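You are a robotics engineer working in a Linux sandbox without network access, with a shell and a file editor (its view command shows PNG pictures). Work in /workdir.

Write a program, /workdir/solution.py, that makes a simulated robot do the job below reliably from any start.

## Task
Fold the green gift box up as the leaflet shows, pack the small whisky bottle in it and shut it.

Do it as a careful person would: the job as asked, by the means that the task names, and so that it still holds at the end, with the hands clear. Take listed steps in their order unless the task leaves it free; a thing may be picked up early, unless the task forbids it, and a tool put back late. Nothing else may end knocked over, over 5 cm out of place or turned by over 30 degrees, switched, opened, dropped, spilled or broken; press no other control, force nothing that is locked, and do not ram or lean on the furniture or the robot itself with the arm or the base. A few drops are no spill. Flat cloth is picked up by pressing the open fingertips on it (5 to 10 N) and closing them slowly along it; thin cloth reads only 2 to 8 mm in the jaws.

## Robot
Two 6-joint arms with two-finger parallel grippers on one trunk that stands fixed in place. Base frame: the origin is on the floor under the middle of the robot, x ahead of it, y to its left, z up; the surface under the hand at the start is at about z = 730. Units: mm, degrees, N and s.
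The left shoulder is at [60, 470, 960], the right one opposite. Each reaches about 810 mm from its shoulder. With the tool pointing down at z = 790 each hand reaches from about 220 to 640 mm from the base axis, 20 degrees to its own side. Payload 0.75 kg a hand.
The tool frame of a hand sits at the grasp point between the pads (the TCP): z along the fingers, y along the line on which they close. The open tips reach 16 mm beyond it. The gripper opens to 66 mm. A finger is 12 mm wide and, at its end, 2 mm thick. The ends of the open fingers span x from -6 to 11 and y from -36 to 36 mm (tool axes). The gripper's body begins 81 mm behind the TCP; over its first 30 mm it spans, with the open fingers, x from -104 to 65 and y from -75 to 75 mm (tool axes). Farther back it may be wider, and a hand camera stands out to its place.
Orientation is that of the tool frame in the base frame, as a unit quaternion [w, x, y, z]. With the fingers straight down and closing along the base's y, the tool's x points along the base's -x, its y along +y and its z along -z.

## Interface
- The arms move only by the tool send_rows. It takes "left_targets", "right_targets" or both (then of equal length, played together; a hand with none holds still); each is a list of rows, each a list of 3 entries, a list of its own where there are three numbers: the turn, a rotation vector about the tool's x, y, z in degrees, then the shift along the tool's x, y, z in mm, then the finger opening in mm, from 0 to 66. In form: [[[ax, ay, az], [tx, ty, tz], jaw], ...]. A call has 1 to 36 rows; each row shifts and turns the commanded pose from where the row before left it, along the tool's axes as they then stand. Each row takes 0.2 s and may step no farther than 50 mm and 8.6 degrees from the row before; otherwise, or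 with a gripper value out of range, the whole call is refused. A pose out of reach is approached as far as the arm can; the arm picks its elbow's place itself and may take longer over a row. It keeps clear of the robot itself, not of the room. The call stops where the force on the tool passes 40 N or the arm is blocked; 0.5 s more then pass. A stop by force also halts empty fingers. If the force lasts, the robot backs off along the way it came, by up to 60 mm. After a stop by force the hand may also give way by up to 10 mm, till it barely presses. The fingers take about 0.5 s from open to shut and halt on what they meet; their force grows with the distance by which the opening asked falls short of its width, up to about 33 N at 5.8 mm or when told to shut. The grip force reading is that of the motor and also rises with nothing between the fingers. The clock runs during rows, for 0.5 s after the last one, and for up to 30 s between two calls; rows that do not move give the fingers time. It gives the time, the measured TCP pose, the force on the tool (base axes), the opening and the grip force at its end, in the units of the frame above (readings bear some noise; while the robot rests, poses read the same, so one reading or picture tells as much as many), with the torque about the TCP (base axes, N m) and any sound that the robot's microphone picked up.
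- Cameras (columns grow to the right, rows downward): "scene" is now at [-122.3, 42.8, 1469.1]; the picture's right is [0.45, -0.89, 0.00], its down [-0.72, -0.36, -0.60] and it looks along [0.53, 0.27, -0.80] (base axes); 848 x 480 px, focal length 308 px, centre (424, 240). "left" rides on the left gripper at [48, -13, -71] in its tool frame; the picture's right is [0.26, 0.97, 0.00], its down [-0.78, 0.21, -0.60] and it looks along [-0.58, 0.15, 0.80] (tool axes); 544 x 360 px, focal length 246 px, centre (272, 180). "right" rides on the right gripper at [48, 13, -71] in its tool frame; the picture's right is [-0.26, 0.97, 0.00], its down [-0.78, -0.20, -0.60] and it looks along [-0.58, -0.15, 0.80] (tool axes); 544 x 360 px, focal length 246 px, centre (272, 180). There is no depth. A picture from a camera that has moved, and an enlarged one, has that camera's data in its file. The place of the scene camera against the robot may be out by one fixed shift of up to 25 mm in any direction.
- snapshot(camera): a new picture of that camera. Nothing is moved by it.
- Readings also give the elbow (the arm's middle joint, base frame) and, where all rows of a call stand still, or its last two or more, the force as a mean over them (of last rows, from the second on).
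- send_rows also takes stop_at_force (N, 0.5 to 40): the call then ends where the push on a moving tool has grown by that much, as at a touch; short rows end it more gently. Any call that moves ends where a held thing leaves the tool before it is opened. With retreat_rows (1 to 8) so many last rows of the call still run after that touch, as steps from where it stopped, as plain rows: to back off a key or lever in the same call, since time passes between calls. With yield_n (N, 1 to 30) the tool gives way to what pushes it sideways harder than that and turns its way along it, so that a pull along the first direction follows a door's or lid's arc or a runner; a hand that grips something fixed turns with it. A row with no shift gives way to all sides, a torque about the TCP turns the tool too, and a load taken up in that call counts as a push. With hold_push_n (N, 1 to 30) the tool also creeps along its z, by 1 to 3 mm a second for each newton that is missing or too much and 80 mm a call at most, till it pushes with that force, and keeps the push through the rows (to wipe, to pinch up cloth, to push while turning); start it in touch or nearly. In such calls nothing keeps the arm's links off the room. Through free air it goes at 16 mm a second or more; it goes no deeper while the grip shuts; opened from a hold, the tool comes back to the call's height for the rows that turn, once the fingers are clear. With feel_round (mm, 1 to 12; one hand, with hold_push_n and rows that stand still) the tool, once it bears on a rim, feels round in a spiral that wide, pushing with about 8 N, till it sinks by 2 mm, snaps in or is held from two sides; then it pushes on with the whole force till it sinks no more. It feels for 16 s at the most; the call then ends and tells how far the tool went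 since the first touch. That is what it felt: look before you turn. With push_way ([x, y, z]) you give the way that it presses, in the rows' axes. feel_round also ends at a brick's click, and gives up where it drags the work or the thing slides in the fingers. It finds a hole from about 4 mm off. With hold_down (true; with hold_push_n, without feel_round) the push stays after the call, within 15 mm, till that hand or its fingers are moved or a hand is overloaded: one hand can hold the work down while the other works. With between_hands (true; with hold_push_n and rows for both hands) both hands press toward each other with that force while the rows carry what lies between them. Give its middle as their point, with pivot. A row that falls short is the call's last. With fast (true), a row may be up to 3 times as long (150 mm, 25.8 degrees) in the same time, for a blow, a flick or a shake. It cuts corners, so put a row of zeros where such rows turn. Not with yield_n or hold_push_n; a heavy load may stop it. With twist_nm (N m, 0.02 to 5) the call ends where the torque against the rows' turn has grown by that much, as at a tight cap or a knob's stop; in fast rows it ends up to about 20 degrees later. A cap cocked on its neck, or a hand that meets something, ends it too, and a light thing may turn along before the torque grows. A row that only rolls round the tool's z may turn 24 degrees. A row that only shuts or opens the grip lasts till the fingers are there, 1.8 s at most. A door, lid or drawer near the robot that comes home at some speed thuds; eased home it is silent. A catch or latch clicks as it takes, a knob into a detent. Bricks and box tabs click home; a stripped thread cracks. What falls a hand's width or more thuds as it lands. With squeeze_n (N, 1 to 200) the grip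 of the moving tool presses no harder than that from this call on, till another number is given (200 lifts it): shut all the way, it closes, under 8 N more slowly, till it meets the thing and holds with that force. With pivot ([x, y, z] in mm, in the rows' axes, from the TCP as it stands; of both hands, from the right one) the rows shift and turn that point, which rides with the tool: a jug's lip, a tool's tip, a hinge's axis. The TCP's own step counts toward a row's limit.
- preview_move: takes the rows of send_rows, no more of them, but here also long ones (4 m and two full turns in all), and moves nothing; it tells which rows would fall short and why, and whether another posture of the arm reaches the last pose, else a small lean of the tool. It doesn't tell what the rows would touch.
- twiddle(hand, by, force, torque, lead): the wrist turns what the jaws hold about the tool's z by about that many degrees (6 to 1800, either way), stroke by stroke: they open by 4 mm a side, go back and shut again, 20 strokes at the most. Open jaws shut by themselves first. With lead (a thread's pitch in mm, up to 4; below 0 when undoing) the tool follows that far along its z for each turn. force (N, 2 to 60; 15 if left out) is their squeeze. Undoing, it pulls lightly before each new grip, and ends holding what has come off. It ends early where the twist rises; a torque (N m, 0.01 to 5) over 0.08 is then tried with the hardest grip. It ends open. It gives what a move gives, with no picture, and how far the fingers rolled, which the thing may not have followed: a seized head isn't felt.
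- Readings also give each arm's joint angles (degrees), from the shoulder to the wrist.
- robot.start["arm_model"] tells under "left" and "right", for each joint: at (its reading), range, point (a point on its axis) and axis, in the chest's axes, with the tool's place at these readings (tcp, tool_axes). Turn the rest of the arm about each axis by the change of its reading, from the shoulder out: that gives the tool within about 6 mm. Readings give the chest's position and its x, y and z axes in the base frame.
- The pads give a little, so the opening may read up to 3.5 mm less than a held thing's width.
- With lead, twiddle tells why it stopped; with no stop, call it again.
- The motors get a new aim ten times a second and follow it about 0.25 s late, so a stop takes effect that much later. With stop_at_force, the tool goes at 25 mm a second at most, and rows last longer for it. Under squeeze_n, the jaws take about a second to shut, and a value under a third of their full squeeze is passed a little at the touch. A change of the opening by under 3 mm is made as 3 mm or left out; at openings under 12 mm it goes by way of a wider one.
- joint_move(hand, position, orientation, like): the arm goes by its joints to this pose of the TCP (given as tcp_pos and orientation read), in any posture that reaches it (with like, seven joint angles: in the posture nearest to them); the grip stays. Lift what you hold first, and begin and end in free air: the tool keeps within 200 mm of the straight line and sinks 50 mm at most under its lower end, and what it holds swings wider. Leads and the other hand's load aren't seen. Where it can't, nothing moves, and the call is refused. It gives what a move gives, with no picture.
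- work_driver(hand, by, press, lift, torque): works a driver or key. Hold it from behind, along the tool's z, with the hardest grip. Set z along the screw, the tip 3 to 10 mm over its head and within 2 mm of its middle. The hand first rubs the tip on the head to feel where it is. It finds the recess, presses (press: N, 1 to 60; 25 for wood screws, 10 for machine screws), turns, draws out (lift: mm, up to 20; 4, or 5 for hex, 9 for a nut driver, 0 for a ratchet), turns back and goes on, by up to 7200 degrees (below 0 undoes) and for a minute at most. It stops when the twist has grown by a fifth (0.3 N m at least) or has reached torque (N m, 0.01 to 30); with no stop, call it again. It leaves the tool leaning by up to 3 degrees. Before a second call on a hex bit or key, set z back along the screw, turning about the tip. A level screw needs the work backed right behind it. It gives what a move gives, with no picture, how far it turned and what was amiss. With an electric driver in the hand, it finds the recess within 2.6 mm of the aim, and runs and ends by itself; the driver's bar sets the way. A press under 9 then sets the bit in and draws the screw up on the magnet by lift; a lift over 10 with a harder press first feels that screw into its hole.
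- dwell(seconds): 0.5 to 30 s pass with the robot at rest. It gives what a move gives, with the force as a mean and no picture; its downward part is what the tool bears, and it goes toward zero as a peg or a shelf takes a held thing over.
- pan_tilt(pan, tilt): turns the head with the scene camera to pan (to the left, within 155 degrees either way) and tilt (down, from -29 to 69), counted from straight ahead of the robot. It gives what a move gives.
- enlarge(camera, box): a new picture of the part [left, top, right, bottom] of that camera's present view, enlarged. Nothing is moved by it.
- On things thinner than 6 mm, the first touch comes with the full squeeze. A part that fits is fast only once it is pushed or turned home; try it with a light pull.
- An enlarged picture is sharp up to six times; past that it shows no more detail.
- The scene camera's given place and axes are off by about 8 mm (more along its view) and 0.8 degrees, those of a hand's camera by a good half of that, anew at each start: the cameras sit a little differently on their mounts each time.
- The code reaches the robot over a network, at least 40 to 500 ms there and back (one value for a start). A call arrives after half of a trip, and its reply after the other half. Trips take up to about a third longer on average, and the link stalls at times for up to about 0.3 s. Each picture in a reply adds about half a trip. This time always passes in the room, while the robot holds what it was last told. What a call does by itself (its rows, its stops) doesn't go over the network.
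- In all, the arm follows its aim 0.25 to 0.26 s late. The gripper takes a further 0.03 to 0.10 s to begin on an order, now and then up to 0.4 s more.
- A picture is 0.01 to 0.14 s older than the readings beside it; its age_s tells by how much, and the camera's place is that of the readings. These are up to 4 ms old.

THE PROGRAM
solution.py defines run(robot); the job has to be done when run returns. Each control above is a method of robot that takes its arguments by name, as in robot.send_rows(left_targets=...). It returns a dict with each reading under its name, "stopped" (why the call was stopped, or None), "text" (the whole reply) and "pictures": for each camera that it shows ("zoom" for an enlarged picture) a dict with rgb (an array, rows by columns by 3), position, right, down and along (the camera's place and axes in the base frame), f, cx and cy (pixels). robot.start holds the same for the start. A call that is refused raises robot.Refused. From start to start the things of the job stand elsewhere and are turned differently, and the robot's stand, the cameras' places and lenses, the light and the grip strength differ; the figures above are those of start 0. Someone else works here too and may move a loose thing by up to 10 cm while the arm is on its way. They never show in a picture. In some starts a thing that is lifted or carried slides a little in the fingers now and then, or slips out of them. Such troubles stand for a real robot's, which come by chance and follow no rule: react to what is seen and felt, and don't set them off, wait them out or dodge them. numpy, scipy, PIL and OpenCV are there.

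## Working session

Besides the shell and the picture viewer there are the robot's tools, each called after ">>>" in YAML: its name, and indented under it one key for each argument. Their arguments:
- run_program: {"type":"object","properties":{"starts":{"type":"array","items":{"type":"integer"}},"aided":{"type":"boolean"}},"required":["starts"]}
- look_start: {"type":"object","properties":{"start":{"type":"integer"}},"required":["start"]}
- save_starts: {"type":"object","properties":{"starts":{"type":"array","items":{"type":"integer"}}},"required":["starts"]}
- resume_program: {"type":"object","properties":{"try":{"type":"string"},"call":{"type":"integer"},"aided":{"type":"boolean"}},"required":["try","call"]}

Start 0 reads:
time: 0.0
left_tcp_pos: [332.3, 121.8, 1021.0]
left_orientation: [-0.007, 0.002, 1.0, 0.01]
left_force: [0.0, 0.5, 0.7]
left_torque: [-0.02, 0.0, -0.03]
left_grip_width: 66.0
left_gripper_force: 0.1
left_joint angles: [52.0, 17.5, 0.0, 74.0, 0.0, 90.0, 51.7]
left_elbow: [150.1, 354.1, 1227.8]
right_tcp_pos: [405.9, -209.3, 988.2]
right_orientation: [-0.009, -0.003, 1.0, -0.007]
right_force: [0.3, -0.1, 0.3]
right_torque: [0.02, 0.0, -0.01]
right_grip_width: 66.0
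right_gripper_force: 0.1
right_joint angles: [37.0, 16.2, 0.0, 82.1, 0.0, 83.0, 36.6]
right_elbow: [173.2, -384.8, 1230.8]
chest position: [-0.1, -0.0, 960.1]
chest axes: [[1.0, 0.0, 0.0], [0.0, 1.0, 0.0], [0.0, 0.0, 1.0]]
head pan, tilt: [26.8, 53.4]
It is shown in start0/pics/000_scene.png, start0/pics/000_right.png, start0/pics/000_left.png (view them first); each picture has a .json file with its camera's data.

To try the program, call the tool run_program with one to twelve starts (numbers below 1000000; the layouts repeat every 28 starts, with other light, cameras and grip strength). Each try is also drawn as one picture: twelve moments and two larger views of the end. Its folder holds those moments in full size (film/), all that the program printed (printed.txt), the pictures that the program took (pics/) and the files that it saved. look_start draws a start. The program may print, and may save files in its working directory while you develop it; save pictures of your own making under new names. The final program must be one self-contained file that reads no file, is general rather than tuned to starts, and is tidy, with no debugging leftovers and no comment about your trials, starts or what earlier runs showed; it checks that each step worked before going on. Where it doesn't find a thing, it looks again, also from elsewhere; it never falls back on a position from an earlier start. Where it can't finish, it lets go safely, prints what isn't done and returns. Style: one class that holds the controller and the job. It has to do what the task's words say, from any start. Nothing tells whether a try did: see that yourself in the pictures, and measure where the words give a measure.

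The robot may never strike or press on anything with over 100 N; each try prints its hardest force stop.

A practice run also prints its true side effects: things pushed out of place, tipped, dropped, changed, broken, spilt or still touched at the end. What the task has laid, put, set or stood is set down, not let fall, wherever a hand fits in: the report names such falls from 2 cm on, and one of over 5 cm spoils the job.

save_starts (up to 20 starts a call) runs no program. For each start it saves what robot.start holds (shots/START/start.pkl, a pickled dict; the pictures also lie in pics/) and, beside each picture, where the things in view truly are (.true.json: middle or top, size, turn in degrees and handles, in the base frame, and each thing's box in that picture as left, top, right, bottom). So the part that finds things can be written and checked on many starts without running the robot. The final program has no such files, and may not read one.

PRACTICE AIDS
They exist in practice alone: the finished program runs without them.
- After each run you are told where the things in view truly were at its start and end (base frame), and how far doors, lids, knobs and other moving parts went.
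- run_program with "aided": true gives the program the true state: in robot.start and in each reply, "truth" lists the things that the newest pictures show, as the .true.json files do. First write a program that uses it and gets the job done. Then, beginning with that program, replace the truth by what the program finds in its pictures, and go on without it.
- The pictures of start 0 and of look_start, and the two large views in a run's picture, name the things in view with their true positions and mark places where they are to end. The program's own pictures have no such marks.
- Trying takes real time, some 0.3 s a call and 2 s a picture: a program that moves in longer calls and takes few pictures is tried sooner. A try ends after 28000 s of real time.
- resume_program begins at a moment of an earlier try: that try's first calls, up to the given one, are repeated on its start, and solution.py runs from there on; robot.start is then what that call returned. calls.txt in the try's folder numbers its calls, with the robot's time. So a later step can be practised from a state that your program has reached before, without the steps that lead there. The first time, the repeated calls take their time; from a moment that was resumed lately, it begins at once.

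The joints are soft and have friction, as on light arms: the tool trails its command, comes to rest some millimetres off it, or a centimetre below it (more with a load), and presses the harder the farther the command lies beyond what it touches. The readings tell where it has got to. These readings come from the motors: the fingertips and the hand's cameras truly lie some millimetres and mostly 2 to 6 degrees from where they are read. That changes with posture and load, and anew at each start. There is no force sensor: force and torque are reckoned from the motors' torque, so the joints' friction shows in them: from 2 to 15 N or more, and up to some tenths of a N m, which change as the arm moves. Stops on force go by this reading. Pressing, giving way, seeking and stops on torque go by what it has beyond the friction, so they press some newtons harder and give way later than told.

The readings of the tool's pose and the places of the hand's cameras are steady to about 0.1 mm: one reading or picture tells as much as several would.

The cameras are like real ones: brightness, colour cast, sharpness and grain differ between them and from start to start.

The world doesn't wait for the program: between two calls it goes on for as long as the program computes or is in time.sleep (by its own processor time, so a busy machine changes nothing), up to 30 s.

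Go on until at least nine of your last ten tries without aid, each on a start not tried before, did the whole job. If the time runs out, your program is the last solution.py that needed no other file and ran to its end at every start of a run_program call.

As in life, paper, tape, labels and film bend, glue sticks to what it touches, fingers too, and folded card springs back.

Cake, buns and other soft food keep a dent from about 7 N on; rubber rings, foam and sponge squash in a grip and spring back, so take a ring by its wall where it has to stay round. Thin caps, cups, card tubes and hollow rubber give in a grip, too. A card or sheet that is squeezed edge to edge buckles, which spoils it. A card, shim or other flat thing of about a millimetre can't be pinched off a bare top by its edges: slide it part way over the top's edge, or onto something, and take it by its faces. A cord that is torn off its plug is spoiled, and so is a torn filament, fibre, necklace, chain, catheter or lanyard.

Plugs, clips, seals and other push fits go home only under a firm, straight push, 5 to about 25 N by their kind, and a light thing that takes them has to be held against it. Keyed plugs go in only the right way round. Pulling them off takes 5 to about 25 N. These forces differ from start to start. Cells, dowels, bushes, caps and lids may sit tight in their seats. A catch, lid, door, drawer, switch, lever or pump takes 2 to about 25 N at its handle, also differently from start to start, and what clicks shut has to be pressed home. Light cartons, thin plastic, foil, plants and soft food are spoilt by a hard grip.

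```bash
cd /workdir; ls -laR . | head -50; cat start0/pics/*.json; nproc; free -g; python3 -c "import cv2, numpy, scipy; print(cv2.__version__, numpy.__version__, scipy.__version__)"; pip list 2>/dev/null
```

```text
.:
total 16
drwxr-xr-x  4 agent agent 4096 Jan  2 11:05 .
drwxr-xr-x 22 root  root  4096 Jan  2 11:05 ..
drwxr-xr-x  2 agent agent 4096 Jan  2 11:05 pics
drwxr-xr-x  3 agent agent 4096 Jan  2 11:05 start0

./pics:
total 8
drwxr-xr-x 2 agent agent 4096 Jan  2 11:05 .
drwxr-xr-x 4 agent agent 4096 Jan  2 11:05 ..

./start0:
total 12
drwxr-xr-x 3 agent agent 4096 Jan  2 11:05 .
drwxr-xr-x 4 agent agent 4096 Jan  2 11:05 ..
drwxr-xr-x 2 agent agent 4096 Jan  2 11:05 pics

./start0/pics:
total 1224
drwxr-xr-x 2 agent agent   4096 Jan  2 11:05 .
drwxr-xr-x 3 agent agent   4096 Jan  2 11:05 ..
-rw-r--r-- 1 agent agent    195 Jan  1  1970 000_left.json
-rw-r--r-- 1 agent agent 290952 Jan  1  1970 000_left.png
-rw-r--r-- 1 agent agent    198 Jan  1  1970 000_right.json
-rw-r--r-- 1 agent agent 282368 Jan  1  1970 000_right.png
-rw-r--r-- 1 agent agent    196 Jan  1  1970 000_scene.json
-rw-r--r-- 1 agent agent 654144 Jan  1  1970 000_scene.png
{"position": [284.9, 107.8, 1092.5], "right": [-0.2526, 0.9673, 0.0232], "down": [0.7854, 0.191, 0.5888], "along": [0.5651, 0.1669, -0.8079], "f": 246.5, "cx": 272.0, "cy": 180.0, "age_s": 0.023}{"position": [360.0, -197.0, 1060.7], "right": [0.2501, 0.9681, -0.0178], "down": [0.7878, -0.1928, 0.585], "along": [0.5629, -0.1603, -0.8109], "f": 246.5, "cx": 272.0, "cy": 180.0, "age_s": 0.045}{"position": [-122.3, 42.8, 1469.1], "right": [0.4507, -0.8927, 0.0], "down": [-0.7167, -0.3619, -0.5962], "along": [0.5322, 0.2687, -0.8028], "f": 308.0, "cx": 424.0, "cy": 240.0, "age_s": 0.038}2
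               total        used        free      shared  buff/cache   available
Mem:               3           0           3           0           0           3
Swap:              0           0           0
4.12.0 2.3.5 1.16.1
```

View /workdir/start0/pics/000_scene.png

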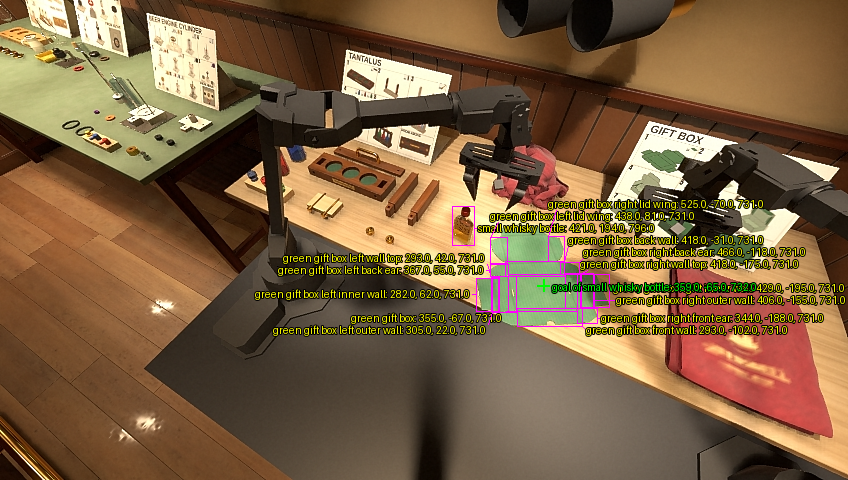

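View /workdir/start0/pics/000_right.png

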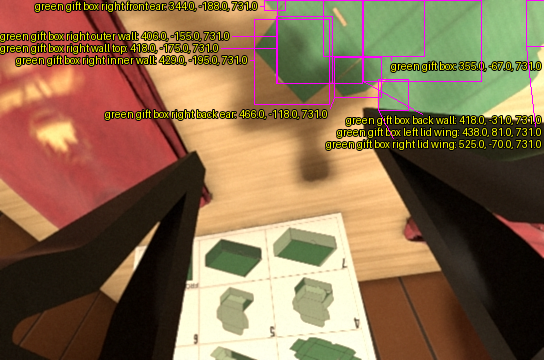

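View /workdir/start0/pics/000_left.png

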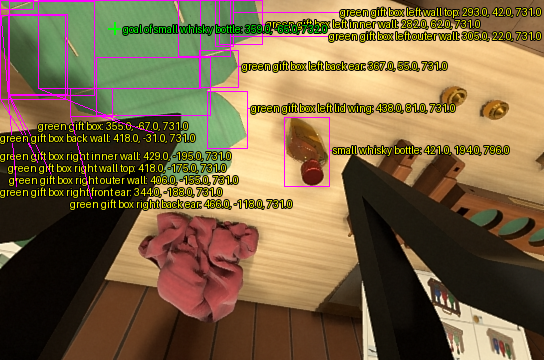

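>>> save_starts:
  starts: [0,1,2,3,4,5,6,7,8,9,10,11,12,13,14,15,16,17,18,19]

```text
shots/0: start.pkl, pics/000_scene.true.json, pics/000_right.true.json, pics/000_left.true.json
shots/1: start.pkl, pics/000_scene.true.json, pics/000_right.true.json, pics/000_left.true.json
shots/2: start.pkl, pics/000_scene.true.json, pics/000_right.true.json, pics/000_left.true.json
shots/3: start.pkl, pics/000_scene.true.json, pics/000_right.true.json, pics/000_left.true.json
shots/4: start.pkl, pics/000_scene.true.json, pics/000_right.true.json, pics/000_left.true.json
shots/5: start.pkl, pics/000_scene.true.json, pics/000_right.true.json, pics/000_left.true.json
shots/6: start.pkl, pics/000_scene.true.json, pics/000_right.true.json, pics/000_left.true.json
shots/7: start.pkl, pics/000_scene.true.json, pics/000_right.true.json, pics/000_left.true.json
shots/8: start.pkl, pics/000_scene.true.json, pics/000_right.true.json, pics/000_left.true.json
shots/9: start.pkl, pics/000_scene.true.json, pics/000_right.true.json, pics/000_left.true.json
shots/10: start.pkl, pics/000_scene.true.json, pics/000_right.true.json, pics/000_left.true.json
shots/11: start.pkl, pics/000_scene.true.json, pics/000_right.true.json, pics/000_left.true.json
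shots/12: start.pkl, pics/000_scene.true.json, pics/000_right.true.json, pics/000_left.true.json
shots/13: start.pkl, pics/000_scene.true.json, pics/000_right.true.json, pics/000_left.true.json
shots/14: start.pkl, pics/000_scene.true.json, pics/000_right.true.json, pics/000_left.true.json
shots/15: start.pkl, pics/000_scene.true.json, pics/000_right.true.json, pics/000_left.true.json
shots/16: start.pkl, pics/000_scene.true.json, pics/000_right.true.json, pics/000_left.true.json
shots/17: start.pkl, pics/000_scene.true.json, pics/000_right.true.json, pics/000_left.true.json
shots/18: start.pkl, pics/000_scene.true.json, pics/000_right.true.json, pics/000_left.true.json
shots/19: start.pkl, pics/000_scene.true.json, pics/000_right.true.json, pics/000_left.true.json
```

```bash
cd /workdir; ls -R shots/0; cat shots/0/pics/*scene*.true.json
```

```text
shots/0:
pics
start.pkl

shots/0/pics:
000_left.json
000_left.png
000_left.true.json
000_right.json
000_right.png
000_right.true.json
000_scene.json
000_scene.png
000_scene.true.json
{"time_s": 0.0, "things": [{"name": "green gift box", "centre": [355.0, -67.0, 731.0], "size": [161.0, 102.0, 2.0], "yaw": -60.0, "tilt": 0, "foot_top_z": [730.0, 732.0], "box": [508, 274, 577, 311]}, {"name": "small whisky bottle", "centre": [421.0, 194.0, 796.0], "size": [58.0, 29.0, 132.0], "yaw": 76.0, "tilt": 0, "foot_top_z": [730.0, 862.0], "box": [452, 206, 474, 245]}, {"name": "green gift box inside", "top": [359.0, -65.0, 732.0], "size": [122.0, 76.0], "yaw": -60.0}, {"name": "green gift box right inner wall", "centre": [429.0, -195.0, 731.0], "handles": [[435.0, -206.0, 731.0]], "moves": "turns", "axis": [-0.87, -0.5, 0.0], "pivot": [419.0, -177.0, 731.0], "now": 0.0, "shut_open": [90.0, 0.0], "box": [581, 274, 609, 307]}, {"name": "green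 gift box right wall top", "centre": [418.0, -175.0, 731.0], "moves": "turns", "axis": [-0.87, -0.5, 0.0], "pivot": [416.0, -173.0, 731.0], "now": 0.0, "shut_open": [90.0, 0.0], "box": [580, 274, 594, 307]}, {"name": "green gift box right outer wall", "centre": [406.0, -155.0, 731.0], "moves": "turns", "axis": [-0.87, -0.5, 0.0], "pivot": [396.0, -137.0, 731.0], "now": -0.0, "shut_open": [90.0, 0.0], "box": [565, 273, 593, 308]}, {"name": "green gift box right front ear", "centre": [344.0, -188.0, 731.0], "handles": [[356.0, -202.0, 731.0]], "moves": "turns", "axis": [-0.87, -0.5, 0.0], "pivot": [331.0, -171.0, 731.0], "now": -0.0, "shut_open": [90.0, 0.0], "box": [577, 308, 597, 323]}, {"name": "green gift box right back ear", "centre": [466.0, -118.0, 731.0], "handles": [[471.0, -136.0, 731.0]], "moves": "turns", "axis": [-0.87, -0.5, 0.0], "pivot": [457.0, -99.0, 731.0], "now": 0.0, "shut_open": [90.0, 0.0], "box": [560, 262, 579, 274]}, {"name": "green gift box front wall", "centre": [293.0, -102.0, 731.0], "moves": "turns", "axis": [-0.5, 0.87, 0.0], "pivot": [311.0, -92.0, 731.0], "now": 0.0, "shut_open": [90.0, 0.0], "box": [517, 308, 582, 326]}, {"name": "green gift box left inner wall", "centre": [282.0, 62.0, 731.0], "handles": [[275.0, 73.0, 731.0]], "moves": "turns", "axis": [0.87, 0.5, 0.0], "pivot": [292.0, 44.0, 731.0], "now": 0.0, "shut_open": [90.0, 0.0], "box": [476, 278, 498, 311]}, {"name": "green gift box left back ear", "centre": [367.0, 55.0, 731.0], "handles": [[355.0, 68.0, 731.0]], "moves": "turns", "axis": [0.87, 0.5, 0.0], "pivot": [379.0, 37.0, 731.0], "now": 0.0, "shut_open": [90.0, 0.0], "box": [490, 264, 508, 276]}, {"name": "green gift box left wall top", "centre": [293.0, 42.0, 731.0], "moves": "turns", "axis": [0.87, 0.5, 0.0], "pivot":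 [294.0, 40.0, 731.0], "now": 0.0, "shut_open": [90.0, 0.0], "box": [491, 277, 499, 311]}, {"name": "green gift box left outer wall", "centre": [305.0, 22.0, 731.0], "moves": "turns", "axis": [0.87, 0.5, 0.0], "pivot": [315.0, 3.0, 731.0], "now": -0.0, "shut_open": [90.0, 0.0], "box": [492, 276, 516, 312]}, {"name": "green gift box back wall", "centre": [418.0, -31.0, 731.0], "moves": "turns", "axis": [0.5, -0.87, 0.0], "pivot": [400.0, -41.0, 731.0], "now": -0.0, "shut_open": [90.0, 0.0], "box": [505, 261, 564, 276]}, {"name": "green gift box left lid wing", "centre": [438.0, 81.0, 731.0], "handles": [[443.0, 97.0, 731.0]], "moves": "turns", "axis": [0.87, 0.5, 0.0], "pivot": [443.0, 67.0, 731.0], "now": 0.0, "shut_open": [90.0, 0.0], "box": [490, 237, 507, 263]}, {"name": "green gift box right lid wing", "centre": [525.0, -70.0, 731.0], "handles": [[541.0, -74.0, 731.0]], "moves": "turns", "axis": [-0.87, -0.5, 0.0], "pivot": [515.0, -59.0, 731.0], "now": 0.0, "shut_open": [90.0, 0.0], "box": [548, 236, 564, 261]}]}
```

```bash
cd /workdir; cat > showtruth.py <<'E'
import json,sys,glob,pickle
for s in sys.argv[1:]:
    seen={}
    for f in sorted(glob.glob(f'shots/{s}/pics/*.true.json')):
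        for t in json.load(open(f))['things']:
            seen.setdefault(t['name'],t)
    print('== start',s)
    for n in sorted(seen):
        t=dict(seen[n]); t.pop('box',None); t.pop('name'); t.pop('moves',None)
        print(n.replace('green gift box','B'),t)
E
python3 showtruth.py 0 1 2; python3 -c "
import pickle
d=pickle.load(open('shots/0/start.pkl','rb'))
for k,v in d.items():
    if k!='pictures': print(k,v)
print({k:list(v) for k,v in d['pictures'].items()})
"
```

```text
== start 0
B {'centre': [355.0, -67.0, 731.0], 'size': [161.0, 102.0, 2.0], 'yaw': -60.0, 'tilt': 0, 'foot_top_z': [730.0, 732.0]}
B back wall {'centre': [418.0, -31.0, 731.0], 'axis': [0.5, -0.87, 0.0], 'pivot': [400.0, -41.0, 731.0], 'now': -0.0, 'shut_open': [90.0, 0.0]}
B front wall {'centre': [293.0, -102.0, 731.0], 'axis': [-0.5, 0.87, 0.0], 'pivot': [311.0, -92.0, 731.0], 'now': 0.0, 'shut_open': [90.0, 0.0]}
B inside {'top': [359.0, -65.0, 732.0], 'size': [122.0, 76.0], 'yaw': -60.0}
B left back ear {'centre': [367.0, 55.0, 731.0], 'handles': [[355.0, 68.0, 731.0]], 'axis': [0.87, 0.5, 0.0], 'pivot': [379.0, 37.0, 731.0], 'now': 0.0, 'shut_open': [90.0, 0.0]}
B left inner wall {'centre': [282.0, 62.0, 731.0], 'handles': [[275.0, 73.0, 731.0]], 'axis': [0.87, 0.5, 0.0], 'pivot': [292.0, 44.0, 731.0], 'now': 0.0, 'shut_open': [90.0, 0.0]}
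B left lid wing {'centre': [438.0, 81.0, 731.0], 'handles': [[443.0, 97.0, 731.0]], 'axis': [0.87, 0.5, 0.0], 'pivot': [443.0, 67.0, 731.0], 'now': 0.0, 'shut_open': [90.0, 0.0]}
B left outer wall {'centre': [305.0, 22.0, 731.0], 'axis': [0.87, 0.5, 0.0], 'pivot': [315.0, 3.0, 731.0], 'now': -0.0, 'shut_open': [90.0, 0.0]}
B left wall top {'centre': [293.0, 42.0, 731.0], 'axis': [0.87, 0.5, 0.0], 'pivot': [294.0, 40.0, 731.0], 'now': 0.0, 'shut_open': [90.0, 0.0]}
B right back ear {'centre': [466.0, -118.0, 731.0], 'handles': [[471.0, -136.0, 731.0]], 'axis': [-0.87, -0.5, 0.0], 'pivot': [457.0, -99.0, 731.0], 'now': 0.0, 'shut_open': [90.0, 0.0]}
B right front ear {'centre': [344.0, -188.0, 731.0], 'handles': [[356.0, -202.0, 731.0]], 'axis': [-0.87, -0.5, 0.0], 'pivot': [331.0, -171.0, 731.0], 'now': -0.0, 'shut_open': [90.0, 0.0]}
B right inner wall {'centre': [429.0, -195.0, 731.0], 'handles': [[435.0, -206.0, 731.0]], 'axis': [-0.87, -0.5, 0.0], 'pivot': [419.0, -177.0, 731.0], 'now': 0.0, 'shut_open': [90.0, 0.0]}
B right lid wing {'centre': [525.0, -70.0, 731.0], 'handles': [[541.0, -74.0, 731.0]], 'axis': [-0.87, -0.5, 0.0], 'pivot': [515.0, -59.0, 731.0], 'now': 0.0, 'shut_open': [90.0, 0.0]}
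B right outer wall {'centre': [406.0, -155.0, 731.0], 'axis': [-0.87, -0.5, 0.0], 'pivot': [396.0, -137.0, 731.0], 'now': -0.0, 'shut_open': [90.0, 0.0]}
B right wall top {'centre': [418.0, -175.0, 731.0], 'axis': [-0.87, -0.5, 0.0], 'pivot': [416.0, -173.0, 731.0], 'now': 0.0, 'shut_open': [90.0, 0.0]}
small whisky bottle {'centre': [421.0, 194.0, 796.0], 'size': [58.0, 29.0, 132.0], 'yaw': 76.0, 'tilt': 0, 'foot_top_z': [730.0, 862.0]}
== start 1
folded red t-shirt {'centre': [402.0, -514.0, 759.0], 'size': [286.0, 372.0, 20.0], 'yaw': -89.0, 'tilt': 0, 'foot_top_z': [750.0, 769.0]}
B {'centre': [388.0, -128.0, 731.0], 'size': [161.0, 102.0, 2.0], 'yaw': -101.0, 'tilt': 0, 'foot_top_z': [730.0, 732.0]}
B back wall {'centre': [458.0, -142.0, 731.0], 'axis': [-0.2, -0.98, 0.0], 'pivot': [438.0, -138.0, 731.0], 'now': -0.0, 'shut_open': [90.0, 0.0]}
B inside {'top': [392.0, -128.0, 732.0], 'size': [122.0, 76.0], 'yaw': -101.0}
B left front ear {'centre': [339.0, -16.0, 731.0], 'handles': [[346.0, 1.0, 731.0]], 'axis': [0.98, -0.2, 0.0], 'pivot': [332.0, -36.0, 731.0], 'now': -0.0, 'shut_open': [90.0, 0.0]}
B left inner wall {'centre': [417.0, 17.0, 731.0], 'handles': [[420.0, 30.0, 731.0]], 'axis': [0.98, -0.2, 0.0], 'pivot': [413.0, -3.0, 731.0], 'now': 0.0, 'shut_open': [90.0, 0.0]}
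B left outer wall {'centre': [408.0, -28.0, 731.0], 'axis': [0.98, -0.2, 0.0], 'pivot': [404.0, -48.0, 731.0], 'now': -0.0, 'shut_open': [90.0, 0.0]}
B left wall top {'centre': [413.0, -5.0, 731.0], 'axis': [0.98, -0.2, 0.0], 'pivot': [412.0, -7.0, 731.0], 'now': 0.0, 'shut_open': [90.0, 0.0]}
B lid {'centre': [528.0, -156.0, 731.0], 'axis': [-0.2, -0.98, 0.0], 'pivot': [479.0, -146.0, 731.0], 'now': -0.0, 'shut_open': [90.0, 0.0]}
B right back ear {'centre': [437.0, -240.0, 731.0], 'handles': [[429.0, -256.0, 731.0]], 'axis': [-0.98, 0.2, 0.0], 'pivot': [443.0, -219.0, 731.0], 'now': 0.0, 'shut_open': [90.0, 0.0]}
B right front ear {'centre': [299.0, -212.0, 731.0], 'handles': [[299.0, -229.0, 731.0]], 'axis': [-0.98, 0.2, 0.0], 'pivot': [301.0, -190.0, 731.0], 'now': -0.0, 'shut_open': [90.0, 0.0]}
B right inner wall {'centre': [358.0, -273.0, 731.0], 'handles': [[356.0, -285.0, 731.0]], 'axis': [-0.98, 0.2, 0.0], 'pivot': [362.0, -253.0, 731.0], 'now': 0.0, 'shut_open': [90.0, 0.0]}
B right lid wing {'centre': [513.0, -242.0, 731.0], 'handles': [[522.0, -255.0, 731.0]], 'axis': [-0.98, 0.2, 0.0], 'pivot': [512.0, -227.0, 731.0], 'now': 0.0, 'shut_open': [90.0, 0.0]}
B right outer wall {'centre': [367.0, -228.0, 731.0], 'axis': [-0.98, 0.2, 0.0], 'pivot': [372.0, -207.0, 731.0], 'now': -0.0, 'shut_open': [90.0, 0.0]}
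B right wall top {'centre': [363.0, -250.0, 731.0], 'axis': [-0.98, 0.2, 0.0], 'pivot': [363.0, -248.0, 731.0], 'now': 0.0, 'shut_open': [90.0, 0.0]}
small whisky bottle {'centre': [384.0, 184.0, 796.0], 'size': [58.0, 29.0, 132.0], 'yaw': 12.0, 'tilt': 0, 'foot_top_z': [730.0, 862.0]}
== start 2
B {'centre': [421.0, -174.0, 731.0], 'size': [161.0, 102.0, 2.0], 'yaw': -109.0, 'tilt': 0, 'foot_top_z': [730.0, 732.0]}
B back wall {'centre': [489.0, -197.0, 731.0], 'axis': [-0.32, -0.95, 0.0], 'pivot': [469.0, -191.0, 731.0], 'now': -0.0, 'shut_open': [90.0, 0.0]}
B front wall {'centre': [353.0, -151.0, 731.0], 'axis': [0.32, 0.95, 0.0], 'pivot': [372.0, -157.0, 731.0], 'now': 0.0, 'shut_open': [90.0, 0.0]}
B inside {'top': [424.0, -175.0, 732.0], 'size': [122.0, 76.0], 'yaw': -109.0}
B left front ear {'centre': [387.0, -57.0, 731.0], 'handles': [[396.0, -41.0, 731.0]], 'axis': [0.95, -0.32, 0.0], 'pivot': [378.0, -76.0, 731.0], 'now': -0.0, 'shut_open': [90.0, 0.0]}
B left inner wall {'centre': [469.0, -34.0, 731.0], 'handles': [[473.0, -22.0, 731.0]], 'axis': [0.95, -0.32, 0.0], 'pivot': [462.0, -53.0, 731.0], 'now': 0.0, 'shut_open': [90.0, 0.0]}
B left outer wall {'centre': [454.0, -78.0, 731.0], 'axis': [0.95, -0.32, 0.0], 'pivot': [447.0, -98.0, 731.0], 'now': -0.0, 'shut_open': [90.0, 0.0]}
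B left wall top {'centre': [461.0, -56.0, 731.0], 'axis': [0.95, -0.32, 0.0], 'pivot': [461.0, -58.0, 731.0], 'now': 0.0, 'shut_open': [90.0, 0.0]}
B lid {'centre': [556.0, -220.0, 731.0], 'axis': [-0.32, -0.95, 0.0], 'pivot': [509.0, -204.0, 731.0], 'now': -0.0, 'shut_open': [90.0, 0.0]}
B right back ear {'centre': [455.0, -291.0, 731.0], 'handles': [[445.0, -307.0, 731.0]], 'axis': [-0.95, 0.32, 0.0], 'pivot': [464.0, -272.0, 731.0], 'now': 0.0, 'shut_open': [90.0, 0.0]}
B right front ear {'centre': [322.0, -246.0, 731.0], 'handles': [[320.0, -263.0, 731.0]], 'axis': [-0.95, 0.32, 0.0], 'pivot': [327.0, -225.0, 731.0], 'now': -0.0, 'shut_open': [90.0, 0.0]}
B right inner wall {'centre': [373.0, -314.0, 731.0], 'handles': [[368.0, -326.0, 731.0]], 'axis': [-0.95, 0.32, 0.0], 'pivot': [379.0, -295.0, 731.0], 'now': 0.0, 'shut_open': [90.0, 0.0]}
B right lid wing {'centre': [530.0, -304.0, 731.0], 'handles': [[537.0, -318.0, 731.0]], 'axis': [-0.95, 0.32, 0.0], 'pivot': [531.0, -289.0, 731.0], 'now': 0.0, 'shut_open': [90.0, 0.0]}
B right outer wall {'centre': [388.0, -270.0, 731.0], 'axis': [-0.95, 0.32, 0.0], 'pivot': [394.0, -250.0, 731.0], 'now': -0.0, 'shut_open': [90.0, 0.0]}
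B right wall top {'centre': [380.0, -293.0, 731.0], 'axis': [-0.95, 0.32, 0.0], 'pivot': [381.0, -290.0, 731.0], 'now': 0.0, 'shut_open': [90.0, 0.0]}
small whisky bottle {'centre': [451.0, 124.0, 796.0], 'size': [58.0, 29.0, 132.0], 'yaw': 140.0, 'tilt': 0, 'foot_top_z': [730.0, 862.0]}
stopped None
text time: 0.0
left_tcp_pos: [332.3, 121.8, 1021.0]
left_orientation: [-0.007, 0.002, 1.0, 0.01]
left_force: [0.0, 0.5, 0.7]
left_torque: [-0.02, 0.0, -0.03]
left_grip_width: 66.0
left_gripper_force: 0.1
left_joint angles: [52.0, 17.5, 0.0, 74.0, 0.0, 90.0, 51.7]
left_elbow: [150.1, 354.1, 1227.8]
right_tcp_pos: [405.9, -209.3, 988.2]
right_orientation: [-0.009, -0.003, 1.0, -0.007]
right_force: [0.3, -0.1, 0.3]
right_torque: [0.02, 0.0, -0.01]
right_grip_width: 66.0
right_gripper_force: 0.1
right_joint angles: [37.0, 16.2, 0.0, 82.1, 0.0, 83.0, 36.6]
right_elbow: [173.2, -384.8, 1230.8]
chest position: [-0.1, -0.0, 960.1]
chest axes: [[1.0, 0.0, 0.0], [0.0, 1.0, 0.0], [0.0, 0.0, 1.0]]
head pan, tilt: [26.8, 53.4]
time 0.0
left_tcp_pos [332.3, 121.8, 1021.0]
left_orientation [-0.007, 0.002, 1.0, 0.01]
left_force [0.0, 0.5, 0.7]
left_torque [-0.02, 0.0, -0.03]
left_grip_width 66.0
left_gripper_force 0.1
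left_joint angles [52.0, 17.5, 0.0, 74.0, 0.0, 90.0, 51.7]
left_elbow [150.1, 354.1, 1227.8]
right_tcp_pos [405.9, -209.3, 988.2]
right_orientation [-0.009, -0.003, 1.0, -0.007]
right_force [0.3, -0.1, 0.3]
right_torque [0.02, 0.0, -0.01]
right_grip_width 66.0
right_gripper_force 0.1
right_joint angles [37.0, 16.2, 0.0, 82.1, 0.0, 83.0, 36.6]
right_elbow [173.2, -384.8, 1230.8]
chest position [-0.1, -0.0, 960.1]
chest axes [[1.0, 0.0, 0.0], [0.0, 1.0, 0.0], [0.0, 0.0, 1.0]]
head pan, tilt [26.8, 53.4]
arm_model {'left': {'at': [51.97, 17.47, 0.0, 73.97, 0.03, 89.96, 51.71], 'range': [[-175.0, 175.0], [-104.0, 70.0], [0.0, 0.0], [2.0, 178.0], [-175.0, 175.0], [-105.0, 126.0], [-175.0, 175.0]], 'point': [[60.0, 470.0, -48.0], [60.0, 470.0, 0.0], [60.0, 470.0, 0.0], [150.5, 354.3, 268.3], [273.7, 196.8, 263.2], [335.2, 118.1, 260.7], [333.6, 120.0, 156.0]], 'axis': [[0.0, 0.0, -1.0], [0.7877, 0.616, 0.0], [0.0, 0.0, 0.0], [0.7877, 0.616, 0.0], [-0.6158, 0.7875, 0.0252], [0.7877, 0.6161, -0.0005], [0.0154, -0.0189, 0.9997]], 'slides': [False, False, False, False, False, False, False], 'tcp': [332.2, 121.8, 61.0], 'tool_axes': [[-0.9999, 0.0036, 0.0147], [0.0038, 0.9998, 0.0188], [-0.0146, 0.0189, -0.9997]]}, 'right': {'at': [36.99, 16.22, 0.0, 82.12, -0.03, 83.04, 36.62], 'range': [[-175.0, 175.0], [-104.0, 70.0], [0.0, 0.0], [2.0, 178.0], [-175.0, 175.0], [-105.0, 126.0], [-175.0, 175.0]], 'point': [[60.0, -470.0, -48.1], [60.0, -470.0, 0.0], [60.0, -470.0, 0.0], [172.6, -385.2, 271.4], [330.7, -266.1, 242.4], [409.7, -206.6, 227.9], [407.7, -208.1, 123.2]], 'axis': [[0.0, 0.0, 1.0], [-0.6017, 0.7987, 0.0], [0.0, 0.0, 0.0], [-0.6017, 0.7987, 0.0], [0.7903, 0.5953, -0.145], [-0.6018, 0.7987, -0.0005], [-0.0189, -0.0149, -0.9997]], 'slides': [False, False, False, False, False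, False, False], 'tcp': [406.0, -209.5, 28.2], 'tool_axes': [[-0.9998, -0.0056, 0.0182], [-0.0059, 0.9999, -0.0148], [-0.0181, -0.0149, -0.9997]]}}
{'scene': ['position', 'right', 'down', 'along', 'f', 'cx', 'cy', 'age_s', 'rgb'], 'right': ['position', 'right', 'down', 'along', 'f', 'cx', 'cy', 'age_s', 'rgb'], 'left': ['position', 'right', 'down', 'along', 'f', 'cx', 'cy', 'age_s', 'rgb']}
```

```bash
cd /workdir; python3 -c "
from PIL import Image
ims=[Image.open(f'shots/{s}/pics/000_scene.png') for s in range(20)]
for k in range(0,20,6):
    W=Image.new('RGB',(848*2,480*3))
    for i,im in enumerate(ims[k:k+6]): W.paste(im,((i%2)*848,(i//2)*480))
    W.save(f'/tmp/m{k}.png')
"
python3 - <<'E'
import json,glob,pickle
for s in range(20):
    seen={}
    for f in sorted(glob.glob(f'/workdir/shots/{s}/pics/*.true.json')):
        for t in json.load(open(f))['things']:
            seen.setdefault(t['name'],t)
    b=seen.get('green gift box'); w=seen.get('small whisky bottle'); i=seen.get('green gift box inside')
    d=pickle.load(open(f'/workdir/shots/{s}/start.pkl','rb'))
    print(s,b and (b['centre'],b['size'],b['yaw']),i and i['size'],w and (w['centre'],w['size'],w['yaw'],w['tilt']), d['head pan, tilt'] if 'head pan, tilt' in d else None, [n for n in seen if 'gift' not in n and 'whisky' not in n])
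E
```

```text
0 ([355.0, -67.0, 731.0], [161.0, 102.0, 2.0], -60.0) [122.0, 76.0] ([421.0, 194.0, 796.0], [58.0, 29.0, 132.0], 76.0, 0) [26.8, 53.4] []
1 ([388.0, -128.0, 731.0], [161.0, 102.0, 2.0], -101.0) [122.0, 76.0] ([384.0, 184.0, 796.0], [58.0, 29.0, 132.0], 12.0, 0) [-12.0, 55.1] ['folded red t-shirt']
2 ([421.0, -174.0, 731.0], [161.0, 102.0, 2.0], -109.0) [122.0, 76.0] ([451.0, 124.0, 796.0], [58.0, 29.0, 132.0], 140.0, 0) [-24.6, 51.4] []
3 ([417.0, -8.0, 731.0], [161.0, 102.0, 2.0], 163.0) [122.0, 76.0] ([400.0, 302.0, 796.0], [58.0, 29.0, 132.0], 77.0, 0) [-3.7, 50.0] []
4 ([329.0, -105.0, 731.0], [161.0, 102.0, 2.0], -72.0) [122.0, 76.0] ([407.0, 124.0, 796.0], [58.0, 29.0, 132.0], -108.0, 0) [9.3, 44.5] ['end post']
5 ([359.0, -151.0, 731.0], [161.0, 102.0, 2.0], -101.0) [122.0, 76.0] ([374.0, 157.0, 796.0], [58.0, 29.0, 132.0], 89.0, 0) [-3.6, 67.7] []
6 ([323.0, -31.0, 731.0], [161.0, 102.0, 2.0], 147.0) [122.0, 76.0] ([423.0, 132.0, 796.0], [58.0, 29.0, 132.0], 97.0, 0) [24.6, 48.9] ['end post']
7 ([394.0, -163.0, 731.0], [161.0, 102.0, 2.0], -25.0) [122.0, 76.0] ([400.0, 105.0, 796.0], [58.0, 29.0, 132.0], 4.0, 0) [-28.7, 46.4] []
8 ([353.0, -3.0, 731.0], [161.0, 102.0, 2.0], 168.0) [122.0, 76.0] ([360.0, 205.0, 796.0], [58.0, 29.0, 132.0], 161.0, 0) [-15.2, 45.6] []
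9 ([315.0, 14.0, 731.0], [161.0, 102.0, 2.0], 29.0) [122.0, 76.0] ([399.0, 293.0, 796.0], [58.0, 29.0, 132.0], 137.0, 0) [19.9, 53.6] []
10 ([414.0, -186.0, 731.0], [161.0, 102.0, 2.0], -112.0) [122.0, 76.0] ([459.0, 105.0, 796.0], [58.0, 29.0, 132.0], 29.0, 0) [-20.4, 51.1] []
11 ([328.0, -4.0, 731.0], [161.0, 102.0, 2.0], -115.0) [122.0, 76.0] ([357.0, 220.0, 796.0], [58.0, 29.0, 132.0], -96.0, 0) [3.3, 64.8] ['end post', 'brass finial']
12 ([342.0, -49.0, 731.0], [161.0, 102.0, 2.0], -142.0) [122.0, 76.0] ([422.0, 120.0, 796.0], [58.0, 29.0, 132.0], -96.0, 0) [-21.4, 68.6] ['end post', 'brass finial']
13 ([378.0, -26.0, 731.0], [161.0, 102.0, 2.0], 146.0) [122.0, 76.0] ([433.0, 203.0, 796.0], [58.0, 29.0, 132.0], -125.0, 0) [7.1, 50.9] ['brass finial', 'end post']
14 ([403.0, -52.0, 731.0], [161.0, 102.0, 2.0], -167.0) [122.0, 76.0] ([463.0, 115.0, 796.0], [58.0, 29.0, 132.0], -65.0, 0) [8.0, 57.6] ['green stopper']
15 ([382.0, -50.0, 731.0], [161.0, 102.0, 2.0], -83.0) [122.0, 76.0] ([469.0, 257.0, 796.0], [58.0, 29.0, 132.0], 32.0, 0) [7.5, 59.3] ['end post']
16 ([386.0, -105.0, 731.0], [161.0, 102.0, 2.0], -133.0) [122.0, 76.0] ([476.0, 121.0, 796.0], [58.0, 29.0, 132.0], -13.0, 0) [-24.7, 64.2] []
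17 ([391.0, -46.0, 731.0], [161.0, 102.0, 2.0], 157.0) [122.0, 76.0] ([408.0, 114.0, 796.0], [58.0, 29.0, 132.0], 30.0, 0) [-2.6, 60.7] []
18 ([377.0, 49.0, 731.0], [161.0, 102.0, 2.0], -51.0) [122.0, 76.0] ([440.0, 269.0, 796.0], [58.0, 29.0, 132.0], 50.0, 0) [31.3, 54.6] ['end post', 'brass finial']
19 ([386.0, -105.0, 731.0], [161.0, 102.0, 2.0], 157.0) [122.0, 76.0] ([426.0, 165.0, 796.0], [58.0, 29.0, 132.0], 41.0, 0) [16.0, 62.1] ['folded red t-shirt']
```

View /tmp/m0.png

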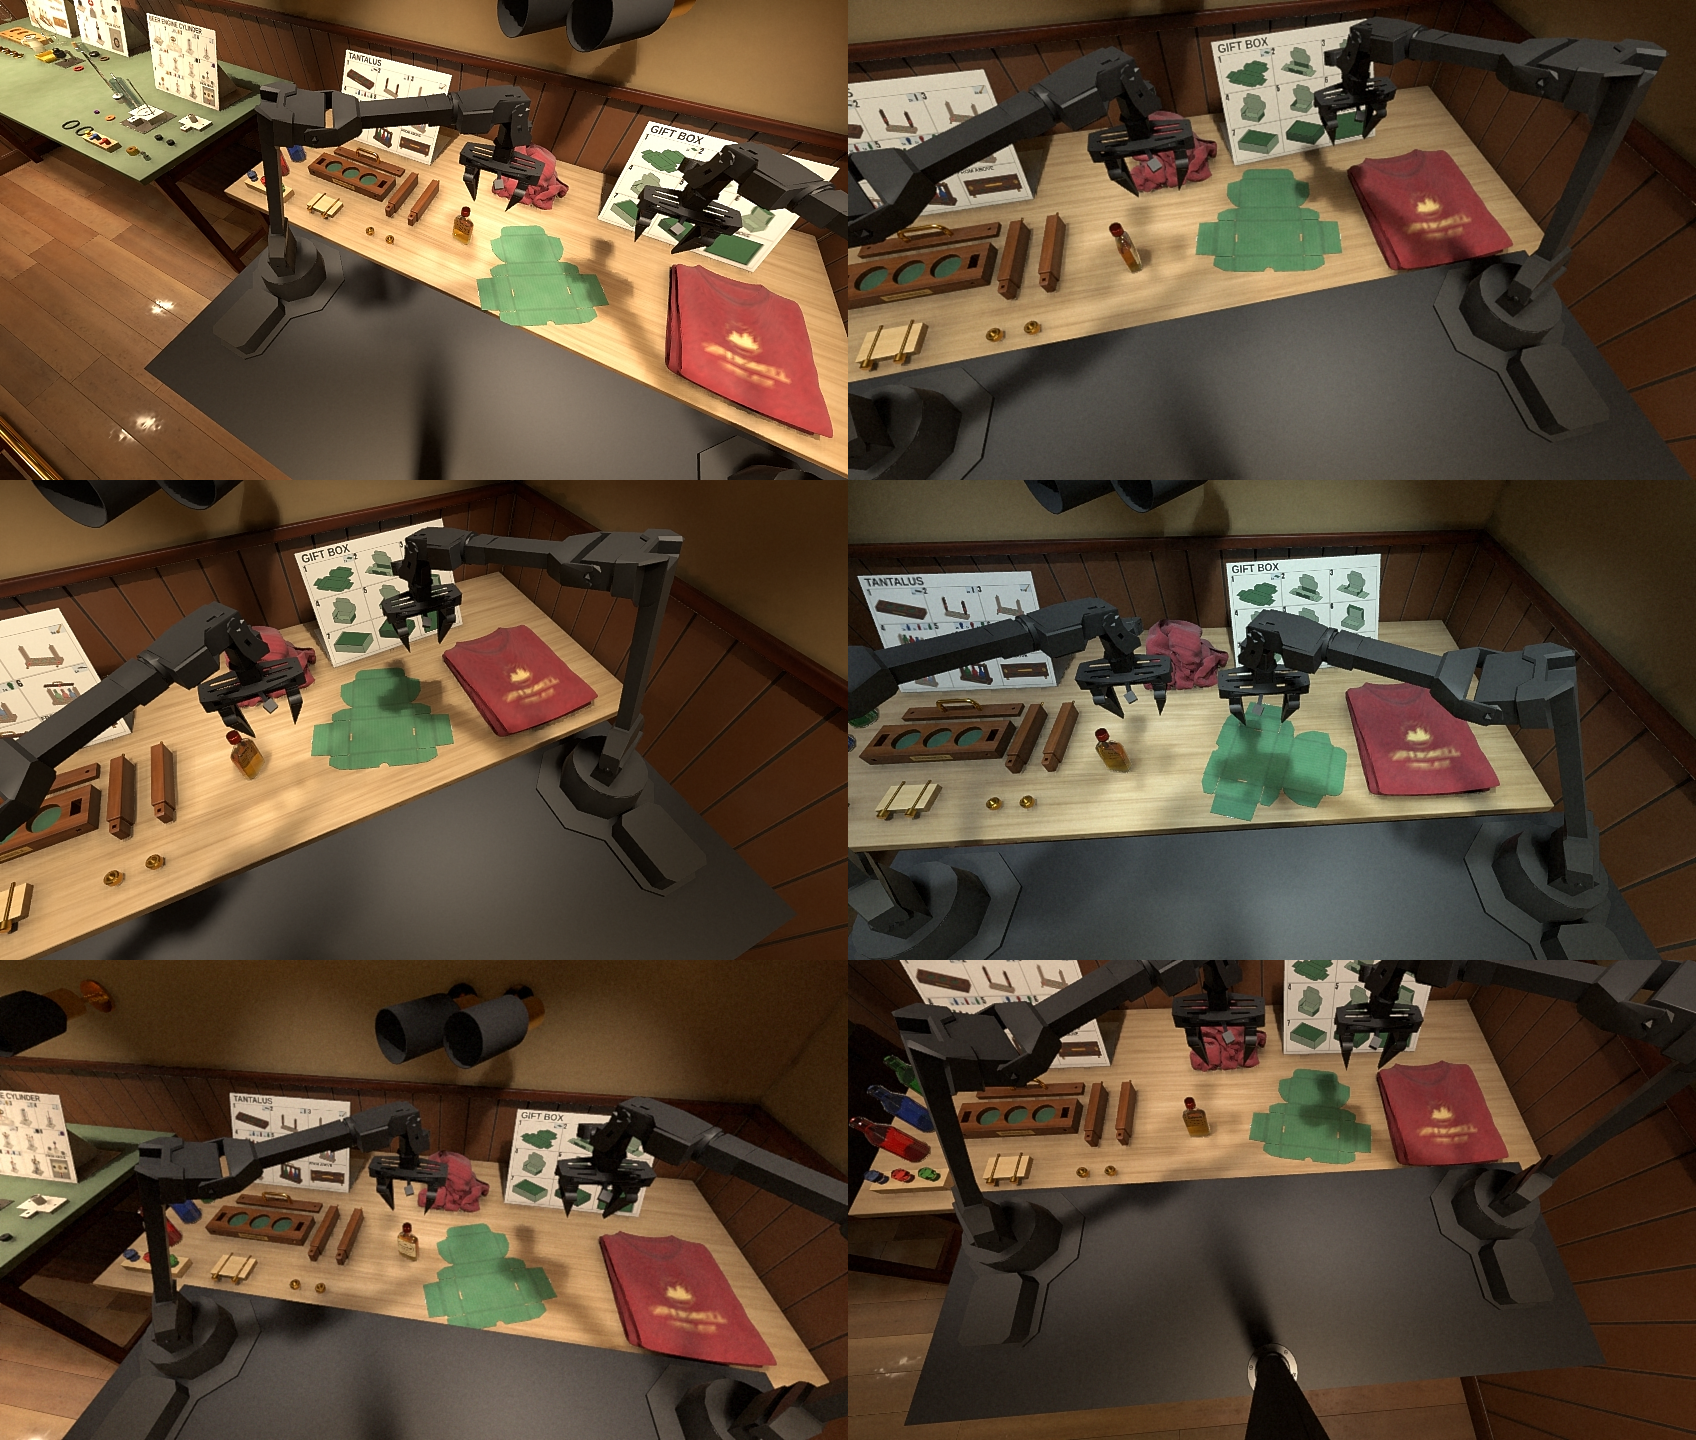

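View /tmp/m6.png

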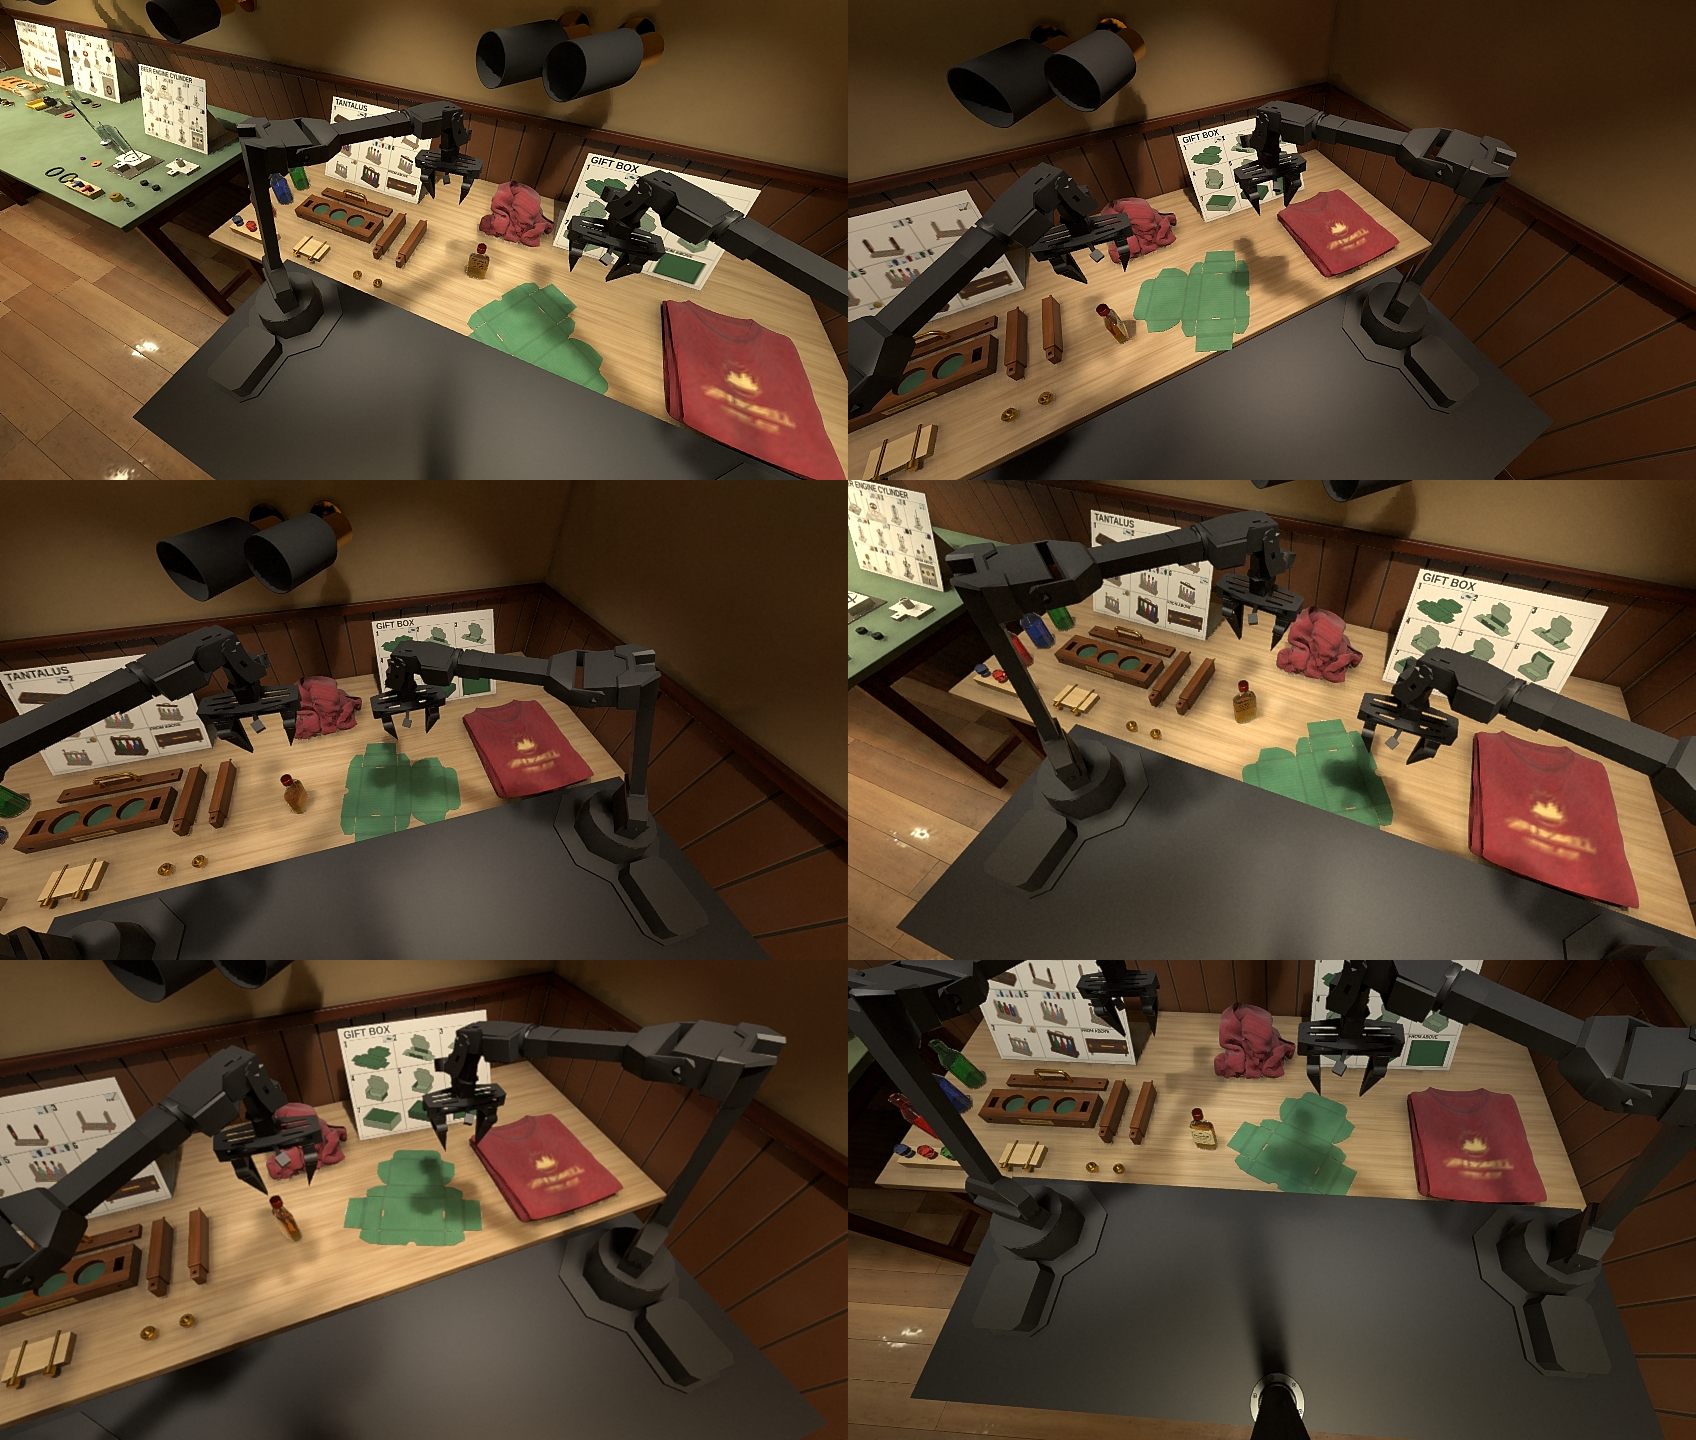

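>>> save_starts:
  starts: [20,21,22,23,24,25,26,27,28,29,30,31]

```text
shots/20: start.pkl, pics/000_scene.true.json, pics/000_right.true.json, pics/000_left.true.json
shots/21: start.pkl, pics/000_scene.true.json, pics/000_right.true.json, pics/000_left.true.json
shots/22: start.pkl, pics/000_scene.true.json, pics/000_right.true.json, pics/000_left.true.json
shots/23: start.pkl, pics/000_scene.true.json, pics/000_right.true.json, pics/000_left.true.json
shots/24: start.pkl, pics/000_scene.true.json, pics/000_right.true.json, pics/000_left.true.json
shots/25: start.pkl, pics/000_scene.true.json, pics/000_right.true.json, pics/000_left.true.json
shots/26: start.pkl, pics/000_scene.true.json, pics/000_right.true.json, pics/000_left.true.json
shots/27: start.pkl, pics/000_scene.true.json, pics/000_right.true.json, pics/000_left.true.json
shots/28: start.pkl, pics/000_scene.true.json, pics/000_right.true.json, pics/000_left.true.json
shots/29: start.pkl, pics/000_scene.true.json, pics/000_right.true.json, pics/000_left.true.json
shots/30: start.pkl, pics/000_scene.true.json, pics/000_right.true.json, pics/000_left.true.json
shots/31: start.pkl, pics/000_scene.true.json, pics/000_right.true.json, pics/000_left.true.json
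```

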